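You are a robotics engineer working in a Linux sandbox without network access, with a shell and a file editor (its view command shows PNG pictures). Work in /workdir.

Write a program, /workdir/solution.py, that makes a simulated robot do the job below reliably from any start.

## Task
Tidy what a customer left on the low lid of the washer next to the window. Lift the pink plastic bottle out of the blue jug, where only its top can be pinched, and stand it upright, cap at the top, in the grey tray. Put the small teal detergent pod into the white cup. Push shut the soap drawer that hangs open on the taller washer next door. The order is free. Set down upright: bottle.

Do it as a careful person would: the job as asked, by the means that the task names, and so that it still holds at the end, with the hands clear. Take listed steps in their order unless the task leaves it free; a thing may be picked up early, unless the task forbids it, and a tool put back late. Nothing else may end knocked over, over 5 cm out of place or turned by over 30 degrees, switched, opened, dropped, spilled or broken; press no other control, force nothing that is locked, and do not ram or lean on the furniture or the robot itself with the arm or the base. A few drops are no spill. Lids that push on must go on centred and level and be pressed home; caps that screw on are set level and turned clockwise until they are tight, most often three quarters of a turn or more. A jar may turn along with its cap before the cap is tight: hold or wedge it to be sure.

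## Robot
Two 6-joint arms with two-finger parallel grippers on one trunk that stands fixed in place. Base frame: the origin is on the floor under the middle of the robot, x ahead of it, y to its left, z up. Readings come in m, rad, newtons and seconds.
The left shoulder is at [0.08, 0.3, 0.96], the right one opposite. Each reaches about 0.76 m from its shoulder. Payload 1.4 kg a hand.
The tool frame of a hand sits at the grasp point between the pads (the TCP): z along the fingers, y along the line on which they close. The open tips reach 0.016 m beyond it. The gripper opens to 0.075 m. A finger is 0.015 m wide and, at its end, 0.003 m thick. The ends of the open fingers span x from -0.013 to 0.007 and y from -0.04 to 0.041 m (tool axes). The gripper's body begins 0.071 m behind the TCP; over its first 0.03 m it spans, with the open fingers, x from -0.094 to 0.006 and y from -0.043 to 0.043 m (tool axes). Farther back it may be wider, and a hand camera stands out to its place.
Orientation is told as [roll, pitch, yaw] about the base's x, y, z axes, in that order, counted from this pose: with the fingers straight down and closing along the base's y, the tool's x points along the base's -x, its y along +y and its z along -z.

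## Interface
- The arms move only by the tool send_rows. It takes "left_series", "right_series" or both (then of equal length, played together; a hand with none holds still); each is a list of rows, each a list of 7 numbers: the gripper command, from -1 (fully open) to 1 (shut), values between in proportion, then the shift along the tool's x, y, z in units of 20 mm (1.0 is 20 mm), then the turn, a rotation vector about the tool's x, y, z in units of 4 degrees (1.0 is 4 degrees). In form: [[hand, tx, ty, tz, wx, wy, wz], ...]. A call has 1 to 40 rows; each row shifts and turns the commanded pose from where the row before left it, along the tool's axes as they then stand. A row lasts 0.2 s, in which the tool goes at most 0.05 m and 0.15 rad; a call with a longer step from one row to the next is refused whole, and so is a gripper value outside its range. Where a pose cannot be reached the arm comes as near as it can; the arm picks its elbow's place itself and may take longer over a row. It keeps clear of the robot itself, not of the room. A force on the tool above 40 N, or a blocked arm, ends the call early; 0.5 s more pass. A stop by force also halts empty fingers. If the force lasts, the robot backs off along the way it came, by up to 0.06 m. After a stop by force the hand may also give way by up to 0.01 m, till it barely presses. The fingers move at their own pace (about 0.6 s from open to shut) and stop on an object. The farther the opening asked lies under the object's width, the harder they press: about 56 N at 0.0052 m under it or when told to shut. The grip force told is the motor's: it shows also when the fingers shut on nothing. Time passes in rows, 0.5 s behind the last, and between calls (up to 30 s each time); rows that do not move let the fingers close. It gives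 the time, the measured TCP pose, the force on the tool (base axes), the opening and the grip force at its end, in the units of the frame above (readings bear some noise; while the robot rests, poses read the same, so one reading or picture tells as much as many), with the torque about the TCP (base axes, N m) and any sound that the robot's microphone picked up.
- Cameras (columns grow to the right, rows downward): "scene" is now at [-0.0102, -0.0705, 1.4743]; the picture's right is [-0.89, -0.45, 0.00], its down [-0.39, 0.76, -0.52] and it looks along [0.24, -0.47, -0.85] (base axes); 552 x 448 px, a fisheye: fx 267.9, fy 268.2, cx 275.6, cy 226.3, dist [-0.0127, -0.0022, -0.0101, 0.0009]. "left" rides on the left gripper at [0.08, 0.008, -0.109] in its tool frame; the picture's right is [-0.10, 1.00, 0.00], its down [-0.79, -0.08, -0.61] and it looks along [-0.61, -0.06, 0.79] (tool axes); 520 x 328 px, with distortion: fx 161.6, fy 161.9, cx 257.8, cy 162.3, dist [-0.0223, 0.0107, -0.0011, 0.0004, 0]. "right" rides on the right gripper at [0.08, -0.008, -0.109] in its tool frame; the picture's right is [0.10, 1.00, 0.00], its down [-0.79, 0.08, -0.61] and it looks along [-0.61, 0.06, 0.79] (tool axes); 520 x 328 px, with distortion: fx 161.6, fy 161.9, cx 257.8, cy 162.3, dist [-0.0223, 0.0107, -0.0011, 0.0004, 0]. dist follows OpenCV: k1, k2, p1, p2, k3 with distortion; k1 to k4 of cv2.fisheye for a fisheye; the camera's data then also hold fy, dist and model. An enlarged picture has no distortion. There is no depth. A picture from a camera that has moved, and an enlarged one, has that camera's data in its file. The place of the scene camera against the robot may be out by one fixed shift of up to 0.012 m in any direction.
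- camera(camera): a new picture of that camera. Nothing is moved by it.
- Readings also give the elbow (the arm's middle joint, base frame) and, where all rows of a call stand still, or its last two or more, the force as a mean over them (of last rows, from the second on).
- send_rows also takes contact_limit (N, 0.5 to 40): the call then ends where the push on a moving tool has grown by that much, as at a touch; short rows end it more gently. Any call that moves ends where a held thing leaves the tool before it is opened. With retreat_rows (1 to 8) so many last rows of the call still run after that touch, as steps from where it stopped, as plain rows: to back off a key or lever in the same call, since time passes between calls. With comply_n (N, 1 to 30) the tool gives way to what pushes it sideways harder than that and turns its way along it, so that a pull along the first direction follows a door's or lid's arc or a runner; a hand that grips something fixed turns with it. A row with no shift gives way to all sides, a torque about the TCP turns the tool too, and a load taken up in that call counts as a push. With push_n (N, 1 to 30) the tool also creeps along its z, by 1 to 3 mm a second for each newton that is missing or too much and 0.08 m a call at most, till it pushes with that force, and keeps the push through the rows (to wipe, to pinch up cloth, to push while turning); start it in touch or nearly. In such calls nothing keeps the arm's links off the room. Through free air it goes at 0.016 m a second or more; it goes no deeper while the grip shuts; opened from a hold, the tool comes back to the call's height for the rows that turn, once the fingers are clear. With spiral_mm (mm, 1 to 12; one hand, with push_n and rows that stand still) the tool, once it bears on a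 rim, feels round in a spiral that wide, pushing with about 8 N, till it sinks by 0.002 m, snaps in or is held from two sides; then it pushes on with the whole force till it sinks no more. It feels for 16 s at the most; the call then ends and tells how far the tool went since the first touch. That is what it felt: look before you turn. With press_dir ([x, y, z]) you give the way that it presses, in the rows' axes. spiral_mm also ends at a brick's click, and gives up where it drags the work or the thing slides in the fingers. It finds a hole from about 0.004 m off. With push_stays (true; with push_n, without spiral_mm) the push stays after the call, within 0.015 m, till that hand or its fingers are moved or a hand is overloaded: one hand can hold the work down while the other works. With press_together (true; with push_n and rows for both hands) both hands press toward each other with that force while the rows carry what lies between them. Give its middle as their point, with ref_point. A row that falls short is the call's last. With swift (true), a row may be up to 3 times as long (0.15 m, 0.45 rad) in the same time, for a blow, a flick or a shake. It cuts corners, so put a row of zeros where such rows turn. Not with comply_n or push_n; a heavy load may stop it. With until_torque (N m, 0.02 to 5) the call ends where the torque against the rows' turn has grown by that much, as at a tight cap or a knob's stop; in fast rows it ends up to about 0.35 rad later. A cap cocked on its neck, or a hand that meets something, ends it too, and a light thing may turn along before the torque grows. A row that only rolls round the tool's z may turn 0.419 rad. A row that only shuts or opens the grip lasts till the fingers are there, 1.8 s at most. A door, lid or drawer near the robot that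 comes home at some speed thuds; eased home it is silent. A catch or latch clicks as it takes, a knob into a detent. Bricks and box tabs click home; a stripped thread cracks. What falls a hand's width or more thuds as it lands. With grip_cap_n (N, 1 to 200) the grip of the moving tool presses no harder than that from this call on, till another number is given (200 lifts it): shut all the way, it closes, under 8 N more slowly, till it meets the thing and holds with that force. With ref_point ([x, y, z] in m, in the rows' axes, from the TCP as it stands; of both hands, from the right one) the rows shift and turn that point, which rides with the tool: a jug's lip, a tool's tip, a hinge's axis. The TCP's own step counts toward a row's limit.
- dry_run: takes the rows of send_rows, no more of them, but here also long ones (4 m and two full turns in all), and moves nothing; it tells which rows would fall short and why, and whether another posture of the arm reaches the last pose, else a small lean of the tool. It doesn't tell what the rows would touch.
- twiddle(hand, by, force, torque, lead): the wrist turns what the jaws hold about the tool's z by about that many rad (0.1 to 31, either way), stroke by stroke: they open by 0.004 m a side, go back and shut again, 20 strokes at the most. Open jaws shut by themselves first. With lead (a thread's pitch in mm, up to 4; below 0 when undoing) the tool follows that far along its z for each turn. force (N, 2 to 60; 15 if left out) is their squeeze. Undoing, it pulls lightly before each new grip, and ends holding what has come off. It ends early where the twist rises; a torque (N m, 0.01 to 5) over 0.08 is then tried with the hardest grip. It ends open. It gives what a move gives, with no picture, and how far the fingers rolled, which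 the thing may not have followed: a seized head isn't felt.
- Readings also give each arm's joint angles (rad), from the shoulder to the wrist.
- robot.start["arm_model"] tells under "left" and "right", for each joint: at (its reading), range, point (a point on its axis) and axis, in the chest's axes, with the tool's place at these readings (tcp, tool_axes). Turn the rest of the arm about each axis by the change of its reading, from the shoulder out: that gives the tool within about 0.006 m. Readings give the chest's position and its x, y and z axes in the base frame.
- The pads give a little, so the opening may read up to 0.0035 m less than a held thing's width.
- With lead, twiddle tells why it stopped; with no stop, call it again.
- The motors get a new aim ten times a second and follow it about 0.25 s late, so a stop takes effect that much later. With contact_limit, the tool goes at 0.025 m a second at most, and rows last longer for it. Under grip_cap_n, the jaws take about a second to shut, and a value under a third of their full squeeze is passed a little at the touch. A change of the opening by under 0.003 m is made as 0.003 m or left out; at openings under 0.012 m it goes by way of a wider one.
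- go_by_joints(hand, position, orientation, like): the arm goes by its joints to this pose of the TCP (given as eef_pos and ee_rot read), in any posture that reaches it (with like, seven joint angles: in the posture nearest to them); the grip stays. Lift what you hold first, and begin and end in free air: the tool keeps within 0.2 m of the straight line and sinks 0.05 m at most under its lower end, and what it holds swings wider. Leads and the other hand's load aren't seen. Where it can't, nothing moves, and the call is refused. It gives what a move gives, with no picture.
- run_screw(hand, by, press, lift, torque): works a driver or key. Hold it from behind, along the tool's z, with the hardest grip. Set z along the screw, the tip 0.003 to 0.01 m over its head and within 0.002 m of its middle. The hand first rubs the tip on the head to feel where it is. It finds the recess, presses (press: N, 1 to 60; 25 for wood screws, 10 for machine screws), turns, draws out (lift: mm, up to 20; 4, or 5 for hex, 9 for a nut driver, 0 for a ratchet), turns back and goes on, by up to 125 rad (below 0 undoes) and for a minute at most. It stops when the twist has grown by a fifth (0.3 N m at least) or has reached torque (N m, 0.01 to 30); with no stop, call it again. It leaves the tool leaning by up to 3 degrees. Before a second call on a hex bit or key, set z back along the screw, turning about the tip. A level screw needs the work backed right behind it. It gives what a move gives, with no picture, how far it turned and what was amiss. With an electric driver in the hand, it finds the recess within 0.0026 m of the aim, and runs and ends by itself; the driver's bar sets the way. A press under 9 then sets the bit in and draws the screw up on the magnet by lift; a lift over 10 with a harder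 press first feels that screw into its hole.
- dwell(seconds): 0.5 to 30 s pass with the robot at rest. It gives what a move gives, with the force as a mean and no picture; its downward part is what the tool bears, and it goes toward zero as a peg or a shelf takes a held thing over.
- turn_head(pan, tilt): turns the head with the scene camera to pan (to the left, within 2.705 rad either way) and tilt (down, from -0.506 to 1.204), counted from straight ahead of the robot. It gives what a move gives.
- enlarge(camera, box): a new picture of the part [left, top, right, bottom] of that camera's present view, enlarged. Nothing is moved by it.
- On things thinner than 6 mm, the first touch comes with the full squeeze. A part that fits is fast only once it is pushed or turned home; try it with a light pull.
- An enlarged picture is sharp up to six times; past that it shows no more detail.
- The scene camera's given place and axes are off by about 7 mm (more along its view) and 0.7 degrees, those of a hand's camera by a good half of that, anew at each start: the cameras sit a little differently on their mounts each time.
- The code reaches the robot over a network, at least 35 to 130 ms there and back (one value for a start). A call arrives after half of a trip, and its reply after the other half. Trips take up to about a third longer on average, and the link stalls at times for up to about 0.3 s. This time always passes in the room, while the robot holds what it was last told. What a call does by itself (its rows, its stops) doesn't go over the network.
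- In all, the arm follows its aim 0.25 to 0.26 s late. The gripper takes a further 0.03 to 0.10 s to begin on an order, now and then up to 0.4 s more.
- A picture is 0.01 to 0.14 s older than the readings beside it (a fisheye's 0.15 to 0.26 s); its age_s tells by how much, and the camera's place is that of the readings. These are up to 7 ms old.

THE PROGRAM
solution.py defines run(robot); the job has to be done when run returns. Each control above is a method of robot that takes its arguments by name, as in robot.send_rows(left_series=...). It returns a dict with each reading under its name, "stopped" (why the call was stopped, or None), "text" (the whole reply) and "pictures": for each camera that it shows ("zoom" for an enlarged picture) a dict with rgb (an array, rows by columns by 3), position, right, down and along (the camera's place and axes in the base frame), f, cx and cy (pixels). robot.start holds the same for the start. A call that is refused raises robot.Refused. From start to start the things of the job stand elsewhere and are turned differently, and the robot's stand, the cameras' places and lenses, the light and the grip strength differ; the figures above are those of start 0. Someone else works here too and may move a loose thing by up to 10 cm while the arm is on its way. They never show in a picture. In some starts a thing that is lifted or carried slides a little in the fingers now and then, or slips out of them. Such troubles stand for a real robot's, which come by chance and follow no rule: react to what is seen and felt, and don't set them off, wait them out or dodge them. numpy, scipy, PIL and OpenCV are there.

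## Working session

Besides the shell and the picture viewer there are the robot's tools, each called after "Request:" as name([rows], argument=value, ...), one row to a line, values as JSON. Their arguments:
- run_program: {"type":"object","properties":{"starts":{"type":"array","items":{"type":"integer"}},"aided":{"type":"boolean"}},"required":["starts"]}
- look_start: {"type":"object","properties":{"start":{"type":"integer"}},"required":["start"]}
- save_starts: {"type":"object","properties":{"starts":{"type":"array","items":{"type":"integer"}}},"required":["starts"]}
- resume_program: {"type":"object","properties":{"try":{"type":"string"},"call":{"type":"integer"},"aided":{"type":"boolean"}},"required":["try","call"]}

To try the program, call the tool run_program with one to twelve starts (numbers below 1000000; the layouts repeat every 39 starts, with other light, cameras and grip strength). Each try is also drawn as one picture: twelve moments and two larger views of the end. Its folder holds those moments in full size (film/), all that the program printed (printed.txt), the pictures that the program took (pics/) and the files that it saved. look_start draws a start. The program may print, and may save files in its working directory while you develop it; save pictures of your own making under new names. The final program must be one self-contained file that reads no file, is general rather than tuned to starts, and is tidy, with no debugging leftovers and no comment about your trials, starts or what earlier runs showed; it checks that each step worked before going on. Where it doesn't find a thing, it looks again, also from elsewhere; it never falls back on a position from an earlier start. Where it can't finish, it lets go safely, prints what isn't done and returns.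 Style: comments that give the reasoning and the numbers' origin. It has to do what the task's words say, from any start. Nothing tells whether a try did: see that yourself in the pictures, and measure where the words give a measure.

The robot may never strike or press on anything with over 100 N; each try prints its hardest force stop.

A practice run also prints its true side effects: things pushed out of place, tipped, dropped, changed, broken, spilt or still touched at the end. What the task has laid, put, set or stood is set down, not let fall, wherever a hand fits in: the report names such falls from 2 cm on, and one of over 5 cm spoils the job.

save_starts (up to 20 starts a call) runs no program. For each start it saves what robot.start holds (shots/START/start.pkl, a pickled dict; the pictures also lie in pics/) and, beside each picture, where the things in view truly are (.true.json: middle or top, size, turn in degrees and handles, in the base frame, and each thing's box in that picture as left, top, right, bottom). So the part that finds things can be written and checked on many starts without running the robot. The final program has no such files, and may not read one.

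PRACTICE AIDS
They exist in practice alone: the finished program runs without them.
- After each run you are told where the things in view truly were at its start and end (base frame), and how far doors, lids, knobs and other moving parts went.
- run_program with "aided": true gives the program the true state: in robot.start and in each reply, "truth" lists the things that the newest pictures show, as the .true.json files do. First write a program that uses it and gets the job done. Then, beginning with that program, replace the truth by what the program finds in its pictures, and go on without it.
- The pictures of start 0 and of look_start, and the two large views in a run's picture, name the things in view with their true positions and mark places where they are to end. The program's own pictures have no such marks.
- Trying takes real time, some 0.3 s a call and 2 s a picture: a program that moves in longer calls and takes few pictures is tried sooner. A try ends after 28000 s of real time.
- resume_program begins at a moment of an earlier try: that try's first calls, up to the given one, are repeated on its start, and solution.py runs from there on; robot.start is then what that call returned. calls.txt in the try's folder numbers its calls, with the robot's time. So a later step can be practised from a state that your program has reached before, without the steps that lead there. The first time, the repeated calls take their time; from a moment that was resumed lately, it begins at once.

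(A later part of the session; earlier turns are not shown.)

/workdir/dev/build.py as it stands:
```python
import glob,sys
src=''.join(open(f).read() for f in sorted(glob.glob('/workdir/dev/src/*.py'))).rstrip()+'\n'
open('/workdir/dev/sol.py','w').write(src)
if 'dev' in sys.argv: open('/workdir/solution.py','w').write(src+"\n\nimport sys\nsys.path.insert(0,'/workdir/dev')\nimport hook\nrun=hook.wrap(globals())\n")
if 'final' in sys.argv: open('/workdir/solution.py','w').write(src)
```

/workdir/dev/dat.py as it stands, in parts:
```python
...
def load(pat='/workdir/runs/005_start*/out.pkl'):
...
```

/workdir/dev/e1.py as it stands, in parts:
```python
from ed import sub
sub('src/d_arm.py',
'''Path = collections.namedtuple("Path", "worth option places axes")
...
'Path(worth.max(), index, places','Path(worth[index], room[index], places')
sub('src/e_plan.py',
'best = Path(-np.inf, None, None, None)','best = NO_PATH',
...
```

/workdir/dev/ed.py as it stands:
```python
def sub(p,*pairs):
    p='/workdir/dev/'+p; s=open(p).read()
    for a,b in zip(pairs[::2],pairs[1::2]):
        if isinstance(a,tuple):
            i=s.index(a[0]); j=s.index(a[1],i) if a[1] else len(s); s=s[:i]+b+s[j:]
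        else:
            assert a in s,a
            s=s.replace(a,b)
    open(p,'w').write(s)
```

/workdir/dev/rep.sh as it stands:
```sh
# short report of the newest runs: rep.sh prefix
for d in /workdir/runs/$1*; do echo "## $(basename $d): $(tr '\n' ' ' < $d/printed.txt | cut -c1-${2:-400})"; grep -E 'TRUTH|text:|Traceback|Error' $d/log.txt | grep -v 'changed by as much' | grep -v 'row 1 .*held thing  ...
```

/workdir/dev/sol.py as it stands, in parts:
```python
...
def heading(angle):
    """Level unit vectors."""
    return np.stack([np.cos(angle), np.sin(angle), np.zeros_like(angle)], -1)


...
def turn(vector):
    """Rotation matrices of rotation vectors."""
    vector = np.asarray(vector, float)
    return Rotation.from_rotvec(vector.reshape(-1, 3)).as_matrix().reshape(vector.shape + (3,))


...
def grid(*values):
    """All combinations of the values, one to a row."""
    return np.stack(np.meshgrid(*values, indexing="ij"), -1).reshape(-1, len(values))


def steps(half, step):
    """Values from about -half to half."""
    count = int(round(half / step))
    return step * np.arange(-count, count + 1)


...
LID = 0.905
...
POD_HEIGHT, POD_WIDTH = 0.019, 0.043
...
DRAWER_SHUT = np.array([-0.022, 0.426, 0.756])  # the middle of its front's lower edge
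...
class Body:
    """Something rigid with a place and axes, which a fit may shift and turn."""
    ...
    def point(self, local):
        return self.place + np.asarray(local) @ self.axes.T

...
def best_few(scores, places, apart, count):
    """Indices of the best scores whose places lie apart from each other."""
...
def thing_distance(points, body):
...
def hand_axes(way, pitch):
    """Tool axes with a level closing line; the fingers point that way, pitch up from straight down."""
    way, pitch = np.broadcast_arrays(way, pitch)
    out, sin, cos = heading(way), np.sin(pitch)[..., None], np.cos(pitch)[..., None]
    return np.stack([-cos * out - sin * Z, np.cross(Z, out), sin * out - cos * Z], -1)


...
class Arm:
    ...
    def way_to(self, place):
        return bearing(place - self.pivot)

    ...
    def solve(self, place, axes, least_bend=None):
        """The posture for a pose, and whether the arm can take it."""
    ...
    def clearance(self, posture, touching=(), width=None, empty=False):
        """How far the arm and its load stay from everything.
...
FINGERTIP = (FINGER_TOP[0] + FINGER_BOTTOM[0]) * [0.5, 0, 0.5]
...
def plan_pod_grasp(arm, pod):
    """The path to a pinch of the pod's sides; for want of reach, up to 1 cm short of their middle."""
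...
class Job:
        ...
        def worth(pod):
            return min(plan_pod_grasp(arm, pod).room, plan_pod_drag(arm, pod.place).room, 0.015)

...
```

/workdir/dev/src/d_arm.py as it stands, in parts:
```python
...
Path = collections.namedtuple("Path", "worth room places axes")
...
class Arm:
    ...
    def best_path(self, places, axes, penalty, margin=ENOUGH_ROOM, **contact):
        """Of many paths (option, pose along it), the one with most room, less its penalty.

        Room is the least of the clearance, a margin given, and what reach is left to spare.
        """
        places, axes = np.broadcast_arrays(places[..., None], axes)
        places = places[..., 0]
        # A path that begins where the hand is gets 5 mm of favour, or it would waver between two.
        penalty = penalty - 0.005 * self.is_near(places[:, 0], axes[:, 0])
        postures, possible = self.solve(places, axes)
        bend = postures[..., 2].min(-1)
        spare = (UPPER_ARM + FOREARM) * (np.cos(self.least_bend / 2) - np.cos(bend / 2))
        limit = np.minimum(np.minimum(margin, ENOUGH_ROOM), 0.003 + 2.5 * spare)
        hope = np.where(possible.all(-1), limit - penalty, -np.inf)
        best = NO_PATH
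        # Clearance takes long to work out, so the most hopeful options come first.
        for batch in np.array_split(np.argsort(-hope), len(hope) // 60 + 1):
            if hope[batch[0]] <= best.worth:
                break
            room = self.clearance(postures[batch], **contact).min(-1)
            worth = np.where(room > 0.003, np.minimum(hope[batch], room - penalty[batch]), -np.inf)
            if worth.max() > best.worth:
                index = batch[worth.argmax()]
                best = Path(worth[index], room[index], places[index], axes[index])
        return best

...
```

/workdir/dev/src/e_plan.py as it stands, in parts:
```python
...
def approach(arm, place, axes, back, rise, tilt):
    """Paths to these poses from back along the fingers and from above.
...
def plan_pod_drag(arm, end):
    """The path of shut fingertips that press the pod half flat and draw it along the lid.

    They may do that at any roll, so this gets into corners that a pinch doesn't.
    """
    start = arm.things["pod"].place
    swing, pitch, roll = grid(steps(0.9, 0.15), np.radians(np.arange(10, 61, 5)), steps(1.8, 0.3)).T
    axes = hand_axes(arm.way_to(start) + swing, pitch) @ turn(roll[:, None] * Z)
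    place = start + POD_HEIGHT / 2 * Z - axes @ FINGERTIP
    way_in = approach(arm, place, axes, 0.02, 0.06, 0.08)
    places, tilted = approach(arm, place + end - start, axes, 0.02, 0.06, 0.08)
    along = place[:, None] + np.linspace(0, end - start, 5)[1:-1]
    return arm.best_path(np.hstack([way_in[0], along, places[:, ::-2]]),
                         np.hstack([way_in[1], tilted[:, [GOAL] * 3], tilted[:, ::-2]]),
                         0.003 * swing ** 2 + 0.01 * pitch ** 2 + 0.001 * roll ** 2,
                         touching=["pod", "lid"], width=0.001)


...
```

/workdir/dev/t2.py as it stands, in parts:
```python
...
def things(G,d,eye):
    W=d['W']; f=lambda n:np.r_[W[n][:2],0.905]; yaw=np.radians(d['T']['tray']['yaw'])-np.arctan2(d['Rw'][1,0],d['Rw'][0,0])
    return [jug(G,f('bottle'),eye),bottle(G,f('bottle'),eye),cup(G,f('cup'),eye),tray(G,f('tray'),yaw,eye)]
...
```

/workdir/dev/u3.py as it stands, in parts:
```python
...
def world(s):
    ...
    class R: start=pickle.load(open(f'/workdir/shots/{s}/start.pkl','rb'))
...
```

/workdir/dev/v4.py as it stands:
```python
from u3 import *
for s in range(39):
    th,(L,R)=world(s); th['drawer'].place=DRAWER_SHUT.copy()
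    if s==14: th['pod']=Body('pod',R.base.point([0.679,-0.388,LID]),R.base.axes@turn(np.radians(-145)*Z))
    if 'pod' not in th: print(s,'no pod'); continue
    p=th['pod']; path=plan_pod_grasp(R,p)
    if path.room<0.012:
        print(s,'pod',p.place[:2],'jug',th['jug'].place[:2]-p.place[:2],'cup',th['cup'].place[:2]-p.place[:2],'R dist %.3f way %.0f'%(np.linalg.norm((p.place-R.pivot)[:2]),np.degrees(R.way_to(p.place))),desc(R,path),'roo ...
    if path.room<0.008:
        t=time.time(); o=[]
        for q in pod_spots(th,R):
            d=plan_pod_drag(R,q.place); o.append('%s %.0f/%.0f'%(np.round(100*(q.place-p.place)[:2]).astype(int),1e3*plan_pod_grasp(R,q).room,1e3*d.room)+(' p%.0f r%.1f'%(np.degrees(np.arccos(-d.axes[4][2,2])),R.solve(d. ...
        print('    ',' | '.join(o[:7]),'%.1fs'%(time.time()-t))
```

```bash
cd /workdir/dev; python - <<'EOF'
from ed import sub
sub('src/d_arm.py','''                index = batch[worth.argmax()]
                best = Path(worth[index], room[index], places[index], axes[index])
''','''                k = worth.argmax()
                best = Path(worth[k], room[k], places[batch[k]], axes[batch[k]])
''')
EOF
python build.py dev; OMP_NUM_THREADS=1 python -W ignore v4.py
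```

```text
1 no pod
4 pod [ 0.136 -0.181] jug [-0.013  0.111] cup [-0.116  0.023] R dist 0.635 way -2 -5/p 48/s 28 room 4
     [-1 -3] 12/14 p45 r1.3 | [ 4 -1] 5/4 p45 r1.3 | [ 2 -6] 15/6 p50 r1.5 | [-2 -7] 26/10 p40 r1.4 | [ 5 -9] -inf/-inf | [  1 -10] 15/-inf | [-7 -9] 27/8 p50 r-0.1 1.8s
8 pod [ 0.141 -0.103] jug [-0.018  0.15 ] cup [-0.113 -0.025] R dist 0.637 way -2 -5/p 45/s-20 room 5
     [0 0] 10/8 p50 r0.1 | [3 3] 7/-inf | [ 3 -3] 6/-inf | [ 0 -6] 10/-inf | [ 5 -8] -inf/-inf | [  0 -11] 15/-inf | [ -4 -12] 26/-inf 1.5s
11 pod [ 0.146 -0.123] jug [-0.023  0.113] cup [-0.013 -0.078] R dist 0.661 way -0  4/p 51/s-12 room 7
     [-11   0] 26/16 p50 r0.4 | [4 2] -inf/-inf | [-6  0] 25/16 p50 r0.4 | [0 0] 7/16 p50 r0.4 | [-11  -4] 26/16 p50 r0.4 | [-11   5] 27/16 p50 r0.4 | [ 4 -3] -inf/-inf 0.7s
14 pod [ 0.121 -0.248] jug [0.001 0.186] cup [-0.089  0.011] R dist 0.625 way -9     --      room -inf
     [ 4 -1] 6/-inf | [4 4] 13/-inf | [ 7 -4] -inf/-inf | [ 1 -4] -inf/-inf | [7 7] 7/-inf | [1 7] 7/-inf | [-1  1] -inf/3 p40 r-0.9 1.9s
30 no pod
31 no pod
35 pod [ 0.142 -0.119] jug [-0.019  0.088] cup [-0.03  -0.119] R dist 0.664 way 1 -17/p 51/s 16 room 3
     [ 3 -3] -inf/5 p55 r0.4 | [-10  -2] 26/18 p50 r0.2 | [-1 -2] 12/15 p50 r0.6 | [-6 -2] 26/18 p50 r0.2 | [5 1] -inf/-inf | [ 5 -8] -inf/-inf | [-10  -6] 25/18 p50 r0.2 0.9s
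```

```bash
cd /workdir/dev; cat > v5.py <<'EOF'
from u3 import *
for s in (14,8,4):
    th,(L,R)=world(s); th['drawer'].place=DRAWER_SHUT.copy()
    if s==14: th['pod']=Body('pod',R.base.point([0.679,-0.388,LID]),R.base.axes@turn(np.radians(-145)*Z))
    start=th['pod'].place
    for off in (0,0.008,0.014):
        swing,pitch,roll=grid(steps(1.3,0.1),np.radians(np.arange(10,76,4)),steps(1.9,0.15)).T
        way=R.way_to(start)
        axes=hand_axes(way+swing,pitch)@turn(roll[:,None]*Z)
        place=start+POD_HEIGHT/2*Z-axes@FINGERTIP-off*np.sign(swing)[:,None]*heading(way+np.pi/2)
        q,ok=R.solve(place,axes); room=np.full(len(q),-1.); room[ok]=R.clearance(q[ok],touching=['pod','lid'],width=0.001)
        print(s,off,' | '.join('%.0f s%.0f p%.0f r%.1f b%.2f'%(1e3*room[i],np.degrees(swing[i]),np.degrees(pitch[i]),roll[i],q[i,2]) for i in best_few(room,np.c_[swing,pitch,roll],0.4,5)))
EOF
OMP_NUM_THREADS=1 python -W ignore v5.py
```

```text
14 0 7 s29 p46 r1.6 b0.58 | 6 s-23 p42 r-1.5 b0.49 | 4 s-34 p50 r-0.9 b0.27 | 4 s-29 p66 r-1.3 b1.08 | 3 s-29 p46 r-1.9 b0.72
14 0.008 11 s-23 p38 r-1.6 b0.28 | 8 s29 p42 r1.6 b0.30 | 5 s-29 p50 r-1.1 b0.53 | 5 s34 p50 r0.9 b0.21 | 4 s-23 p66 r-1.3 b1.18
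14 0.014 11 s23 p42 r1.6 b0.53 | 9 s-17 p42 r-1.6 b0.69 | 5 s-29 p50 r-0.9 b0.49 | 5 s29 p50 r1.1 b0.51 | 5 s-6 p38 r-1.2 b0.49
8 0 16 s-40 p50 r0.1 b0.20 | 13 s-29 p50 r-0.4 b0.36 | 9 s6 p38 r-1.2 b0.52 | 7 s-11 p46 r-0.1 b0.50 | 4 s29 p46 r1.5 b0.29
8 0.008 15 s-34 p50 r0.0 b0.32 | 13 s-17 p46 r-0.4 b0.38 | 7 s-6 p42 r0.1 b0.23 | 6 s-34 p46 r0.4 b0.38 | 6 s6 p38 r-1.1 b0.42
8 0.014 16 s-34 p50 r0.1 b0.41 | 15 s-17 p46 r-0.3 b0.37 | 8 s-6 p42 r0.1 b0.23 | 6 s29 p46 r1.6 b0.33 | 6 s-23 p42 r0.6 b0.39
4 0 22 s23 p38 r1.8 b0.24 | 20 s40 p58 r0.9 b0.28 | 15 s29 p50 r0.4 b0.39 | 12 s40 p50 r-0.1 b0.26 | 11 s6 p34 r1.5 b0.24
4 0.008 24 s23 p38 r1.9 b0.37 | 23 s34 p54 r0.8 b0.34 | 17 s6 p34 r1.5 b0.21 | 16 s40 p50 r-0.1 b0.21 | 15 s23 p46 r0.3 b0.25
4 0.014 29 s23 p38 r1.9 b0.34 | 23 s29 p50 r0.6 b0.31 | 17 s34 p62 r1.1 b0.69 | 16 s34 p50 r0.0 b0.33 | 15 s6 p34 r1.6 b0.37
```

```bash
cd /workdir/dev; python - <<'EOF'
from ed import sub
sub('src/e_plan.py',('''    They may do that at any roll''','''    way_in = approach(arm, place, axes, 0.02'''),'''    They may do that at any roll and 1 cm off its middle, so they get where a pinch doesn't.
    """
    start = arm.things["pod"].place
    swing, pitch, roll, aside = grid(steps(0.7, 0.1), np.radians(np.arange(14, 60, 4)), steps(1.8, 0.2),
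                                     steps(0.01, 0.01)).T
    axes = hand_axes(arm.way_to(start) + swing, pitch) @ turn(roll[:, None] * Z)
    place = (start + POD_HEIGHT / 2 * Z + aside[:, None] * heading(arm.way_to(start) + np.pi / 2)
             - axes @ FINGERTIP)
''','0.001 * roll ** 2,','0.001 * roll ** 2 + 30 * aside ** 2,')
EOF
sed -i 's/o\[:7\]/o/' v4.py; python build.py dev; OMP_NUM_THREADS=1 python -W ignore v4.py
```

```text
1 no pod
4 pod [ 0.136 -0.181] jug [-0.013  0.111] cup [-0.116  0.023] R dist 0.635 way -2 -5/p 48/s 28 room 4
     [-1 -3] 12/18 p42 r1.4 | [ 4 -1] 5/9 p46 r1.5 | [ 2 -6] 15/9 p46 r1.5 | [-2 -7] 26/13 p50 r-0.0 | [ 5 -9] -inf/-inf | [  1 -10] 15/4 p54 r0.2 | [-7 -9] 27/9 p38 r1.3 | [1 2] 7/18 p42 r1.3 | [-5 -4] 9/18 p42 r1.4 | [5 3] -inf/-inf | [-4  0] -inf/18 p42 r1.3 | [-10  -6] 23/19 p38 r1.4 6.8s
8 pod [ 0.141 -0.103] jug [-0.018  0.15 ] cup [-0.113 -0.025] R dist 0.637 way -2 -5/p 45/s-20 room 5
     [0 0] 10/16 p50 r0.7 | [3 3] 7/-inf | [ 3 -3] 6/4 p42 r-1.3 | [ 0 -6] 10/-inf | [ 5 -8] -inf/-inf | [  0 -11] 15/-inf | [ -4 -12] 26/-inf | [-3  3] 4/9 p50 r0.5 | [  5 -12] -inf/-inf | [  0 -15] 15/-inf | [ -7 -15] 38/-inf | [ -3 -18] 24/-inf 6.2s
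11 pod [ 0.146 -0.123] jug [-0.023  0.113] cup [-0.013 -0.078] R dist 0.661 way -0  4/p 51/s-12 room 7
     [-11   0] 26/20 p50 r0.5 | [4 2] -inf/5 p58 r0.6 | [-6  0] 25/20 p50 r0.5 | [0 0] 7/18 p50 r0.5 | [-11  -4] 26/18 p50 r0.5 | [-11   5] 27/20 p50 r0.5 | [ 4 -3] -inf/4 p58 r-1.7 | [4 6] -inf/-inf 2.5s
14 pod [ 0.121 -0.248] jug [0.001 0.186] cup [-0.089  0.011] R dist 0.625 way -9     --      room -inf
     [ 4 -1] 6/-inf | [4 4] 13/-inf | [ 7 -4] -inf/-inf | [ 1 -4] -inf/-inf | [7 7] 7/-inf | [1 7] 7/-inf | [-1  1] -inf/4 p38 r-1.1 | [-4  8] 6/-inf | [-8 11] 27/-inf | [ 4 10] -inf/-inf | [-4 -4] -inf/-inf | [ 7 13] -inf/-inf 7.5s
30 no pod
31 no pod
35 pod [ 0.142 -0.119] jug [-0.019  0.088] cup [-0.03  -0.119] R dist 0.664 way 1 -17/p 51/s 16 room 3
     [ 3 -3] -inf/6 p58 r0.7 | [-10  -2] 26/21 p50 r0.3 | [-1 -2] 12/15 p50 r0.4 | [-6 -2] 26/21 p50 r0.3 | [5 1] -inf/-inf | [ 5 -8] -inf/-inf | [-10  -6] 25/20 p50 r0.3 | [-10   3] 26/21 p50 r0.3 | [  5 -17] -inf/-inf | [  5 -12] -inf/-inf | [-10 -11] 27/15 p50 r0.4 2.8s
```

```bash
cd /workdir/dev; cat > v6.py <<'EOF'
from u3 import *
import cv2
ims=[]
for s in (14,8,4):
    th,(L,R)=world(s); th['drawer'].place=DRAWER_SHUT.copy()
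    if s==14: th['pod']=Body('pod',R.base.point([0.679,-0.388,LID]),R.base.axes@turn(np.radians(-145)*Z))
    start=th['pod'].place; way=R.way_to(start)
    if s==14:
      for sw,p,r,off in((-23,38,-1.6,0.008),(23,42,1.6,-0.012)):
        A=hand_axes(way+np.radians(sw),np.radians(p))@turn(r*Z); P=start+POD_HEIGHT/2*Z-A@FINGERTIP+off*heading(way+np.pi/2)
        for nm,(pl,ax) in (('in',approach(R,P[None],A[None],0.02,0.06,0.08)),('in2',approach(R,P[None],A[None],0.07,0.0,0.0)),('drag',((P+np.linspace(0,[-.08,.11,0],5))[None],np.array([[A]*5])))):
            q,ok=R.solve(pl[0],ax[0]); o=[]
            for n in('cup','jug','bottle',None):
                a=copy.copy(R); a.things={n:th[n]} if n else {}; o.append('%s %s'%(n,np.round(1e3*a.clearance(q,touching=['lid'],width=.001)).astype(int)))
            print(sw,nm,ok*1,*o)
    # map of pinch room
    print(s,'pod',start[:2],'cup',th['cup'].place[:2],'jug',th['jug'].place[:2])
    pod=th.pop('pod')
    for x in np.arange(0.2,0.02,-0.025):
        print('%.3f'%x,' '.join('%3.0f'%max(-1,1e3*plan_pod_grasp(R,Body('pod',[x,y,LID])).room) if min(thing_distance(np.array([x,y,LID+.01]),b) for b in th.values())>0.025 else '  #' for y in np.arange(0.02,-0.33,-0.025)))
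EOF
OMP_NUM_THREADS=1 python -W ignore v6.py
```

```text
-23 in [0 1 1 1 1] cup [30 15 11 12 13] jug [ 8  7  8  9 10] bottle [19 18 17 17 17] None [118  94  73  55  47]
-23 in2 [1 1 1 1 1] cup [12 12 13 13 13] jug [ 1  3  9  9 10] bottle [12 13 18 17 17] None [103  83  67  53  47]
-23 drag [1 1 1 1 1] cup [13 15 29 47 47] jug [ 10  -7 -20 -19   6] bottle [ 17   0 -12  -8  17] None [47 47 47 47 47]
23 in [1 1 1 1 1] cup [13  9  9 10  8] jug [13 14 14 14 14] bottle [13 14 14 14 14] None [13 14 14 14 14]
23 in2 [1 1 1 1 1] cup [ 3  7 10 10  8] jug [ 3  7 10 13 14] bottle [ 3  7 10 13 14] None [ 3  7 10 13 14]
23 drag [1 1 1 1 1] cup [  8 -20 -17 -28 -18] jug [14 41 41 41 45] bottle [14 41 41 41 45] None [14 41 41 41 45]
14 pod [ 0.121 -0.248] cup [ 0.032 -0.237] jug [ 0.123 -0.062]
0.200  -1  -1  -1  -1  -1  -1  -1  -1  -1  -1  -1  -1  -1  -1
0.175  -1  -1   #   #   #  -1  -1   4   7   7   7   4  -1  -1
0.150  -1   #   #   #   #   #  -1   4  15   9   6   3   7   7
0.125   4   #   #   #   #   #  -1   5   4   4  -1  -1  -1   5
0.100  15   #   #   #   #   #   4   5   3   3  -1  -1  -1   5
0.075  25  25   #   #   #  18  14   9   3  -1   #   #  -1   5
0.050  28  26  27  27  26  26  26  22  14   #   #   #   #   6
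0.025  28  25  26  28  26  26  26  23  23   #   #   #   #   9
8 pod [ 0.141 -0.103] cup [ 0.028 -0.128] jug [0.123 0.047]
0.200  -1  -1  -1  -1  -1  -1  -1  -1  -1  -1  -1  -1  -1  -1
0.175   #  -1  -1   7   7   7   7   7   7   5   7  -1  -1  -1
0.150   #   #  -1   8  15  11   8   7  15  15  15   7   7   7
0.125   #   #  -1   8   5  -1  -1  -1   4  14  25  27  19  20
0.100   #   #   3   9   4  -1  -1  -1   3  17  25  38  39  38
0.075   #  16  11  18   8  -1   #  -1   4  26  25  34  61  38
0.050  27  27  24  16   5   #   #   #   5  22  22  41  63  39
0.025  27  27  26  27   #   #   #   #  12  18  26  43  62  39
4 pod [ 0.136 -0.181] cup [ 0.02  -0.158] jug [ 0.123 -0.07 ]
0.200   #  -1  -1  -1  -1  -1  -1  -1  -1  -1  -1  -1  -1  -1
0.175   #   #  -1   #   #   #  -1   4   7   7   7   7   7  -1
0.150   #   #   #   #   #   #  -1   3  12  15  15  15  15  15
0.125   #  -1   #   #   #   #   #  -1  -1   8  17  25  25  25
0.100   5   4   #   #   #   #  -1  -1  -1   6  19  26  33  39
0.075  19  21   #   #   #   #  -1  -1  -1   4   8  26  33  39
0.050  27  25  26  25  18   3   #   #   #   6  19  25  34  39
0.025  29  27  25  25  18  15   #   #   #   #  13  26  39  37
```

Request:
run_program(starts=[74,35,30,31], aided=true)

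```text
start 74: the program ran to its end; ended at 270 s after 179 calls; force stops 0; side effects: none; picture: runs/016_start74/film.png
truly, at the start (base frame, m): opened softener bottle middle [0.691, -0.132, 1.008], turned -84.0 degrees; counter catch tray middle [0.704, 0.108, 0.935], turned 13.0 degrees; detergent pod middle [0.719, -0.217, 0.914], turned -5.0 degrees; dosing cup middle [0.702, -0.339, 0.948], turned -83.0 degrees; washer 3 soap drawer middle [0.468, 0.298, 0.794], slid to 0.1 (shut 0.0, open 0.15); washer 3 stop key middle [0.505, 0.43, 0.934], slid to -0.0 (shut 0.0, open 0.003); washer 3 start key middle [0.499, 0.48, 0.934], slid to -0.0 (shut 0.0, open 0.003); washer 4 soap drawer middle [0.644, -0.377, 0.794], slid to 0.0 (shut 0.0, open 0.15); wringer drip jug middle [0.691, -0.132, 0.97], turned -84.0 degrees; washer 3 rinse key middle [0.485, 0.604, 0.927], slid to -0.0 (shut 0.0, open 0.003); washer 3 quick key middle [0.481, 0.637, 0.927], slid to -0.0 (shut 0.0, open 0.003); washer 4 door middle [0.565, -0.114, 0.572], turned to 0.0 degrees (shut 0.0, open 92.0); lid middle [0.691, -0.132, 1.099], turned -84.0 degrees
truly, at the end (base frame, m): opened softener bottle middle [0.7, 0.072, 1.008], turned -68.0 degrees; counter catch tray middle [0.704, 0.108, 0.935], turned 13.0 degrees; dosing cup middle [0.705, -0.34, 0.948], turned -83.0 degrees; washer 3 soap drawer middle [0.568, 0.309, 0.794], slid to -0.0 (shut 0.0, open 0.15); washer 3 start key middle [0.499, 0.48, 0.934], slid to -0.0 (shut 0.0, open 0.003); washer 3 rinse key middle [0.485, 0.604, 0.927], slid to -0.0 (shut 0.0, open 0.003); washer 3 cold key middle [0.486, 0.638, 0.959], slid to -0.0 (shut 0.0, open 0.003); washer 3 quick key middle [0.481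, 0.637, 0.927], slid to -0.0 (shut 0.0, open 0.003); washer 3 stop key middle [0.505, 0.43, 0.934], slid to -0.0 (shut 0.0, open 0.003); washer 3 warm key middle [0.482, 0.672, 0.959], slid to -0.0 (shut 0.0, open 0.003); washer 3 gentle key middle [0.477, 0.671, 0.927], slid to -0.0 (shut 0.0, open 0.003); washer 3 hot key middle [0.478, 0.706, 0.959], slid to -0.0 (shut 0.0, open 0.003); washer 3 normal key middle [0.473, 0.705, 0.927], slid to -0.0 (shut 0.0, open 0.003); washer 4 soap drawer middle [0.644, -0.377, 0.794], slid to 0.0 (shut 0.0, open 0.15); washer 3 vault lock middle [0.495, 0.821, 0.93], turned to 0.0 degrees (shut 0.0, open 90.0); wringer drip jug middle [0.689, -0.132, 0.97], turned -84.0 degrees
truly, parts that move: washer 3 soap drawer slides from 0 (shut) to 150 (open) mm: 100 at the start, -0 to 100 on the way, -0 at the end; washer 3 stop key slides from 0 (shut) to 3 (open) mm: -0 at the start, -0 to -0 on the way, -0 at the end; washer 3 start key slides from 0 (shut) to 3 (open) mm: -0 at the start, -0 to -0 on the way, -0 at the end; washer 4 soap drawer slides from 0 (shut) to 150 (open) mm: 0 at the start, 0 to 0 on the way, 0 at the end; washer 3 rinse key slides from 0 (shut) to 3 (open) mm: -0 at the start, -0 to -0 on the way, -0 at the end; washer 3 quick key slides from 0 (shut) to 3 (open) mm: -0 at the start, -0 to -0 on the way, -0 at the end; washer 4 door turns from 0 (shut) to 92 (open) degrees: 0 at the start, 0 to 0 on the way, 0 at the end; washer 3 cold key slides from 0 (shut) to 3 (open) mm: -0 at the start, -0 to -0 on the way, -0 at the end
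All done.

start 35: the program ran to its end; ended at 278 s after 189 calls; force stops 0; side effects: none; picture: runs/016_start35/film.png
truly, at the start (base frame, m): opened softener bottle middle [0.691, -0.132, 1.008], turned -84.0 degrees; counter catch tray middle [0.704, 0.108, 0.935], turned 13.0 degrees; detergent pod middle [0.719, -0.217, 0.914], turned -5.0 degrees; dosing cup middle [0.702, -0.339, 0.948], turned -83.0 degrees; washer 3 soap drawer middle [0.468, 0.298, 0.794], slid to 0.1 (shut 0.0, open 0.15); washer 3 stop key middle [0.505, 0.43, 0.934], slid to -0.0 (shut 0.0, open 0.003); washer 3 start key middle [0.499, 0.48, 0.934], slid to -0.0 (shut 0.0, open 0.003); washer 4 soap drawer middle [0.644, -0.377, 0.794], slid to 0.0 (shut 0.0, open 0.15); wringer drip jug middle [0.691, -0.132, 0.97], turned -84.0 degrees; washer 3 rinse key middle [0.485, 0.604, 0.927], slid to -0.0 (shut 0.0, open 0.003); washer 4 door middle [0.565, -0.114, 0.572], turned to 0.0 degrees (shut 0.0, open 92.0); lid middle [0.691, -0.132, 1.099], turned -84.0 degrees
truly, at the end (base frame, m): opened softener bottle middle [0.701, 0.077, 1.008], turned -68.0 degrees; counter catch tray middle [0.704, 0.108, 0.935], turned 13.0 degrees; dosing cup middle [0.708, -0.34, 0.948], turned -84.0 degrees; washer 3 soap drawer middle [0.568, 0.309, 0.794], slid to -0.0 (shut 0.0, open 0.15); washer 3 start key middle [0.499, 0.48, 0.934], slid to -0.0 (shut 0.0, open 0.003); washer 3 rinse key middle [0.485, 0.604, 0.927], slid to -0.0 (shut 0.0, open 0.003); washer 3 cold key middle [0.486, 0.638, 0.959], slid to -0.0 (shut 0.0, open 0.003); washer 3 quick key middle [0.481, 0.637, 0.927], slid to -0.0 (shut 0.0, open 0.003); washer 3 stop key middle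 [0.505, 0.43, 0.934], slid to -0.0 (shut 0.0, open 0.003); washer 3 warm key middle [0.482, 0.672, 0.959], slid to -0.0 (shut 0.0, open 0.003); washer 3 gentle key middle [0.477, 0.671, 0.927], slid to -0.0 (shut 0.0, open 0.003); washer 3 hot key middle [0.478, 0.706, 0.959], slid to -0.0 (shut 0.0, open 0.003); washer 3 normal key middle [0.473, 0.705, 0.927], slid to -0.0 (shut 0.0, open 0.003); washer 4 soap drawer middle [0.644, -0.377, 0.794], slid to 0.0 (shut 0.0, open 0.15); washer 3 vault lock middle [0.495, 0.821, 0.93], turned to 0.0 degrees (shut 0.0, open 90.0); wringer drip jug middle [0.688, -0.132, 0.97], turned -84.0 degrees
truly, parts that move: washer 3 soap drawer slides from 0 (shut) to 150 (open) mm: 100 at the start, -0 to 100 on the way, -0 at the end; washer 3 stop key slides from 0 (shut) to 3 (open) mm: -0 at the start, -0 to -0 on the way, -0 at the end; washer 3 start key slides from 0 (shut) to 3 (open) mm: -0 at the start, -0 to -0 on the way, -0 at the end; washer 4 soap drawer slides from 0 (shut) to 150 (open) mm: 0 at the start, 0 to 0 on the way, 0 at the end; washer 3 rinse key slides from 0 (shut) to 3 (open) mm: -0 at the start, -0 to -0 on the way, -0 at the end; washer 4 door turns from 0 (shut) to 92 (open) degrees: 0 at the start, 0 to 0 on the way, 0 at the end; washer 3 cold key slides from 0 (shut) to 3 (open) mm: -0 at the start, -0 to -0 on the way, -0 at the end; washer 3 quick key slides from 0 (shut) to 3 (open) mm: -0 at the start, -0 to -0 on the way, -0 at the end
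All done.

start 30: the program ran to its end; ended at 333 s after 228 calls; force stops 0; side effects: none; picture: runs/016_start30/film.png
truly, at the start (base frame, m): opened softener bottle middle [0.654, -0.315, 1.008], turned -94.0 degrees; counter catch tray middle [0.633, -0.069, 0.935], turned -72.0 degrees; dosing cup middle [0.577, -0.419, 0.948], turned 138.0 degrees; washer 3 soap drawer middle [0.518, 0.193, 0.794], slid to 0.1 (shut 0.0, open 0.15); washer 3 start key middle [0.583, 0.366, 0.934], slid to -0.0 (shut 0.0, open 0.003); wringer drip jug middle [0.654, -0.315, 0.97], turned -94.0 degrees; washer 3 rinse key middle [0.591, 0.491, 0.927], slid to -0.0 (shut 0.0, open 0.003); washer 4 soap drawer middle [0.566, -0.503, 0.794], slid to 0.0 (shut 0.0, open 0.15); washer 3 quick key middle [0.594, 0.525, 0.927], slid to -0.0 (shut 0.0, open 0.003); washer 3 cold key middle [0.599, 0.524, 0.959], slid to -0.0 (shut 0.0, open 0.003); washer 3 gentle key middle [0.596, 0.558, 0.927], slid to -0.0 (shut 0.0, open 0.003); lid middle [0.654, -0.315, 1.099], turned -94.0 degrees; washer 3 warm key middle [0.601, 0.558, 0.959], slid to -0.0 (shut 0.0, open 0.003); washer 4 door middle [0.537, -0.23, 0.572], turned to 0.0 degrees (shut 0.0, open 92.0); washer 3 normal key middle [0.599, 0.592, 0.927], slid to -0.0 (shut 0.0, open 0.003); washer 3 hot key middle [0.604, 0.592, 0.959], slid to -0.0 (shut 0.0, open 0.003)
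truly, at the end (base frame, m): opened softener bottle middle [0.622, -0.072, 1.008], turned -70.0 degrees; counter catch tray middle [0.633, -0.069, 0.935], turned -72.0 degrees; dosing cup middle [0.58, -0.42, 0.948], turned 135.0 degrees; washer 3 soap drawer middle [0.618, 0.185, 0.794], slid to -0.0 (shut 0.0, open 0.15); washer 3 start key middle [0.583, 0.366, 0.934], slid to -0.0 (shut 0.0, open 0.003); washer 3 stop key middle [0.579, 0.316, 0.934], slid to -0.0 (shut 0.0, open 0.003); washer 3 rinse key middle [0.591, 0.491, 0.927], slid to -0.0 (shut 0.0, open 0.003); washer 3 cold key middle [0.599, 0.524, 0.959], slid to -0.0 (shut 0.0, open 0.003); washer 3 quick key middle [0.594, 0.525, 0.927], slid to -0.0 (shut 0.0, open 0.003); washer 3 warm key middle [0.601, 0.558, 0.959], slid to -0.0 (shut 0.0, open 0.003); washer 3 gentle key middle [0.596, 0.558, 0.927], slid to -0.0 (shut 0.0, open 0.003); washer 3 hot key middle [0.604, 0.592, 0.959], slid to -0.0 (shut 0.0, open 0.003); washer 4 soap drawer middle [0.566, -0.503, 0.794], slid to 0.0 (shut 0.0, open 0.15); washer 3 normal key middle [0.599, 0.592, 0.927], slid to -0.0 (shut 0.0, open 0.003); wringer drip jug middle [0.651, -0.315, 0.97], turned -94.0 degrees
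truly, parts that move: washer 3 soap drawer slides from 0 (shut) to 150 (open) mm: 100 at the start, -0 to 100 on the way, -0 at the end; washer 3 start key slides from 0 (shut) to 3 (open) mm: -0 at the start, -0 to -0 on the way, -0 at the end; washer 3 rinse key slides from 0 (shut) to 3 (open) mm: -0 at the start, -0 to -0 on the way, -0 at the end; washer 4 soap drawer slides from 0 (shut) to 150 (open) mm: 0 at the start, 0 to 0 on the way, 0 at the end; washer 3 quick key slides from 0 (shut) to 3 (open) mm: -0 at the start, -0 to -0 on the way, -0 at the end; washer 3 cold key slides from 0 (shut) to 3 (open) mm: -0 at the start, -0 to -0 on the way, -0 at the end; washer 3 gentle key slides from 0 (shut) to 3 (open) mm: -0 at the start, -0 to -0 on the way, -0 at the end; washer 3 warm key slides from 0 (shut) to 3 (open) mm: -0 at the start, -0 to -0 on the way, -0 at the end
All done.

start 31: the program ran to its end; ended at 218 s after 147 calls; force stops 0; side effects: none; picture: runs/016_start31/film.png
truly, at the start (base frame, m): opened softener bottle middle [0.725, -0.126, 1.008], turned -91.0 degrees; counter catch tray middle [0.744, 0.081, 0.935], turned 172.0 degrees; dosing cup middle [0.725, -0.379, 0.948], turned -24.0 degrees; washer 3 soap drawer middle [0.561, 0.27, 0.794], slid to 0.1 (shut 0.0, open 0.15); washer 3 stop key middle [0.615, 0.396, 0.934], slid to -0.0 (shut 0.0, open 0.003); washer 3 start key middle [0.616, 0.446, 0.934], slid to -0.0 (shut 0.0, open 0.003); washer 4 soap drawer middle [0.644, -0.422, 0.794], slid to 0.0 (shut 0.0, open 0.15); washer 3 rinse key middle [0.618, 0.571, 0.927], slid to -0.0 (shut 0.0, open 0.003); washer 3 quick key middle [0.619, 0.605, 0.927], slid to -0.0 (shut 0.0,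 open 0.003); wringer drip jug middle [0.725, -0.126, 0.97], turned -91.0 degrees; washer 3 cold key middle [0.624, 0.605, 0.959], slid to -0.0 (shut 0.0, open 0.003); washer 4 door middle [0.602, -0.151, 0.572], turned to 0.0 degrees (shut 0.0, open 92.0); washer 3 gentle key middle [0.62, 0.639, 0.927], slid to -0.0 (shut 0.0, open 0.003); washer 3 warm key middle [0.625, 0.639, 0.959], slid to -0.0 (shut 0.0, open 0.003); lid middle [0.725, -0.126, 1.099], turned -91.0 degrees; washer 3 normal key middle [0.621, 0.673, 0.927], slid to -0.0 (shut 0.0, open 0.003)
truly, at the end (base frame, m): opened softener bottle middle [0.722, 0.044, 1.008], turned -79.0 degrees; counter catch tray middle [0.744, 0.081, 0.935], turned 172.0 degrees; dosing cup middle [0.728, -0.379, 0.948], turned -24.0 degrees; washer 3 soap drawer middle [0.661, 0.267, 0.794], slid to 0.0 (shut 0.0, open 0.15); washer 3 stop key middle [0.615, 0.396, 0.934], slid to -0.0 (shut 0.0, open 0.003); washer 3 start key middle [0.616, 0.446, 0.934], slid to -0.0 (shut 0.0, open 0.003); washer 3 rinse key middle [0.618, 0.571, 0.927], slid to -0.0 (shut 0.0, open 0.003); washer 3 cold key middle [0.624, 0.605, 0.959], slid to -0.0 (shut 0.0, open 0.003); washer 3 quick key middle [0.619, 0.605, 0.927], slid to -0.0 (shut 0.0, open 0.003); washer 3 warm key middle [0.625, 0.639, 0.959], slid to -0.0 (shut 0.0, open 0.003); washer 3 gentle key middle [0.62, 0.639, 0.927], slid to -0.0 (shut 0.0, open 0.003); washer 4 soap drawer middle [0.644, -0.422, 0.794], slid to 0.0 (shut 0.0, open 0.15); washer 3 hot key middle [0.626, 0.673, 0.959], slid to -0.0 (shut 0.0, open 0.003); washer 3 normal key middle [0.621, 0.673, 0.927], slid to -0.0 (shut 0.0, open 0.003)
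truly, parts that move: washer 3 soap drawer slides from 0 (shut) to 150 (open) mm: 100 at the start, 0 to 100 on the way, 0 at the end; washer 3 stop key slides from 0 (shut) to 3 (open) mm: -0 at the start, -0 to -0 on the way, -0 at the end; washer 3 start key slides from 0 (shut) to 3 (open) mm: -0 at the start, -0 to -0 on the way, -0 at the end; washer 4 soap drawer slides from 0 (shut) to 150 (open) mm: 0 at the start, 0 to 0 on the way, 0 at the end; washer 3 rinse key slides from 0 (shut) to 3 (open) mm: -0 at the start, -0 to -0 on the way, -0 at the end; washer 3 quick key slides from 0 (shut) to 3 (open) mm: -0 at the start, -0 to -0 on the way, -0 at the end; washer 3 cold key slides from 0 (shut) to 3 (open) mm: -0 at the start, -0 to -0 on the way, -0 at the end; washer 4 door turns from 0 (shut) to 92 (open) degrees: 0 at the start, 0 to 0 on the way, 0 at the end
All done.
```

```bash
cd /workdir/dev; bash rep.sh 016
```

```text
## 016_start30: All done. 
 98 167.2 TRUTH jug [-4. 0. 0.] 0
158 248.0 TRUTH pod [ 9. -7. 0.] None
160 249.9 TRUTH pod [ 8. -8. 0.] None
## 016_start31: All done. 
## 016_start35: All done. 
 56 108.0 TRUTH pod [-13. -3. 1.] None
 61 112.8 TRUTH pod [-26. -8. 0.] None
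 62 114.5 TRUTH pod [-27. -8. 0.] None
 63 116.3 TRUTH pod [-21. -7. 0.] None
 65 118.6 TRUTH pod [-19. -2. 0.] None
181 260.8 TRUTH cup [ 4. -1. 0.] 0
## 016_start74: All done. 
 54 97.4 TRUTH pod [-17. -2. 1.] None
 56 100.1 TRUTH pod [-23. -7. 1.] None
 57 101.7 TRUTH pod [-25. -6. 0.] None
 58 103.5 TRUTH pod [-25. -7. 0.] None
 59 105.2 TRUTH pod [-19. -4. -1.] None
```

```bash
cd /workdir/runs/016_start30; grep -nE '==|!!|search |TRUTH|grip' log.txt | sed 's/  */ /g' | cut -c1-150 | head -60; cd /workdir/dev; python - <<'EOF'
import pickle,glob,numpy as np
for s in (1,30,31):
  for d in sorted(glob.glob(f'/workdir/runs/*_start{s}'))[-1:]:
    try: C=pickle.load(open(d+'/calls.pkl','rb'))
    except Exception as e: print(d,e); continue
    for n,k,r in C['calls']:
        t=[t for t in r.get('truth',[]) or [] if 'pod' in t['name']]
        if t: print(s,t[0]['centre'],t[0].get('yaw')); break
EOF
```

```text
6: 8 12.9 search jug ok 0.69 [ 0.122 -0.075 0.905]
7: 8 12.9 search tray ok 0.78 [0.083 0.17 0.905]
8: 8 12.9 search cup ok 0.87 [ 0.054 -0.184 0.905]
10: 8 12.9 search pod ok 0.65 [ 0.164 -0.228 0.905]
12: 8 12.9 == shut_drawer
13: 9 17.1 grip left n1 at [-0.302 0.644 1.011] p40 b1.97 err lead [ 0 1 -1] F [2. 0. 2.] gap 0.075 0.1
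18: 13 29.0 grip left n1 at [-0.129 0.205 1.064] p45 b0.99 err lead [ 0 -1 -3] F [-1. 2. -2.] gap 0.0 0.0
20: 15 33.4 search pod ok 0.62 [ 0.162 -0.227 0.905]
36: 32 63.4 search tray ok 0.79 [0.084 0.169 0.905]
38: 32 63.4 == put_pod_in_cup
39: 33 72.0 grip right n1 at [-0.288 -0.246 1.012] p41 b1.97 err lead [-2 -1 -2] F [ 0. 0. -0.] gap 0.075 0.1
44: 37 81.9 grip right n1 at [-0.123 -0.039 1.052] p40 b1.55 err lead [ 0 -1 -1] F [-2. -1. -2.] gap 0.0 0.0
46: 40 89.4 search tray ok 0.78 [0.083 0.171 0.905]
63: 77 128.9 grip right n1 at [ 0.016 -0.272 1.002] p42 b1.22 err lead [-3 -3 6] F [ 2. -0. -2.] gap 0.0637 0.1
65: 80 134.3 search tray ok 0.77 [0.083 0.171 0.905]
67: 80 134.3 search pod NONE 0.11 [0.07 0.106 0.909]
69: 80 134.3 == look_down
74: 85 145.9 search pod ok 0.94 [ 0.112 -0.244 0.905]
75: 86 145.9 search tray ok 0.78 [0.083 0.171 0.905]
77: 86 145.9 == move_bottle
78: 87 150.6 grip right n1 at [ 0.092 -0.19 1.148] p45 b0.40 err lead [-1 -3 -1] F [ 3. -1. 3.] gap 0.0597 0.0
80: 89 156.8 search tray ok 0.81 [0.083 0.17 0.905]
91: 97 167.2 grip right n1 at [ 0.125 -0.075 1.092] p70 b1.10 err lead [ 1 -4 -7] F [-0. -1. 1.] gap 0.0347 42.8
92: 98 167.2 TRUTH jug [-4. 0. 0.] 0
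98:110 180.2 search tray ok 0.80 [0.083 0.17 0.905]
102:111 180.2 == stand_bottle
120:126 201.9 grip right n1 at [0.069 0.167 1.094] p71 b1.08 err lead [ 1 -1 -6] F [ 0. -0. 1.] gap 0.0597 0.1
125:132 213.5 == put_pod_in_cup
126:133 224.8 grip right n1 at [-0.27 -0.265 1.009] p40 b1.99 err lead [-2 1 -2] F [ 1. -1. 1.] gap 0.0 0.1
140:158 248.0 TRUTH pod [ 9. -7. 0.] None
142:160 249.9 TRUTH pod [ 8. -8. 0.] None
146:176 266.4 grip right n1 at [ 0.122 -0.275 1. ] p42 b0.52 err lead [-3 -5 7] F [-1. 1. -2.] gap 0.0639 0.1
149:179 272.6 search pod ok 0.74 [ 0.132 -0.269 0.905]
151:179 272.6 == put_pod_in_cup
152:180 273.9 grip right n1 at [-0.269 -0.263 1.008] p40 b1.98 err lead [-2 -3 -3] F [3. 0. 2.] gap 0.0639 0.1
158:184 279.1 search bottle ok 0.53 [0.073 0.169 0.909]
163:186 282.4 search bottle NONE 0.26 [0.105 0.269 0.905]
170:198 295.5 grip right n1 at [ 0.124 -0.273 0.927] p45 b0.32 err lead [0 0 0] F [-0. -0. -0.] gap 0.0278 3.0
186:222 320.1 grip right n1 at [ 0.041 -0.182 1.002] p85 b2.01 err lead [-1 0 -1] F [ 0. -0. 1.] gap 0.0638 0.1
189:224 322.7 == look_down
/workdir/runs/002_start1 [Errno 2] No such file or directory: '/workdir/runs/002_start1/calls.pkl'
30 [0.682, -0.469, 0.914] 26.0
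31 [0.611, -0.359, 0.914] -161.0
```

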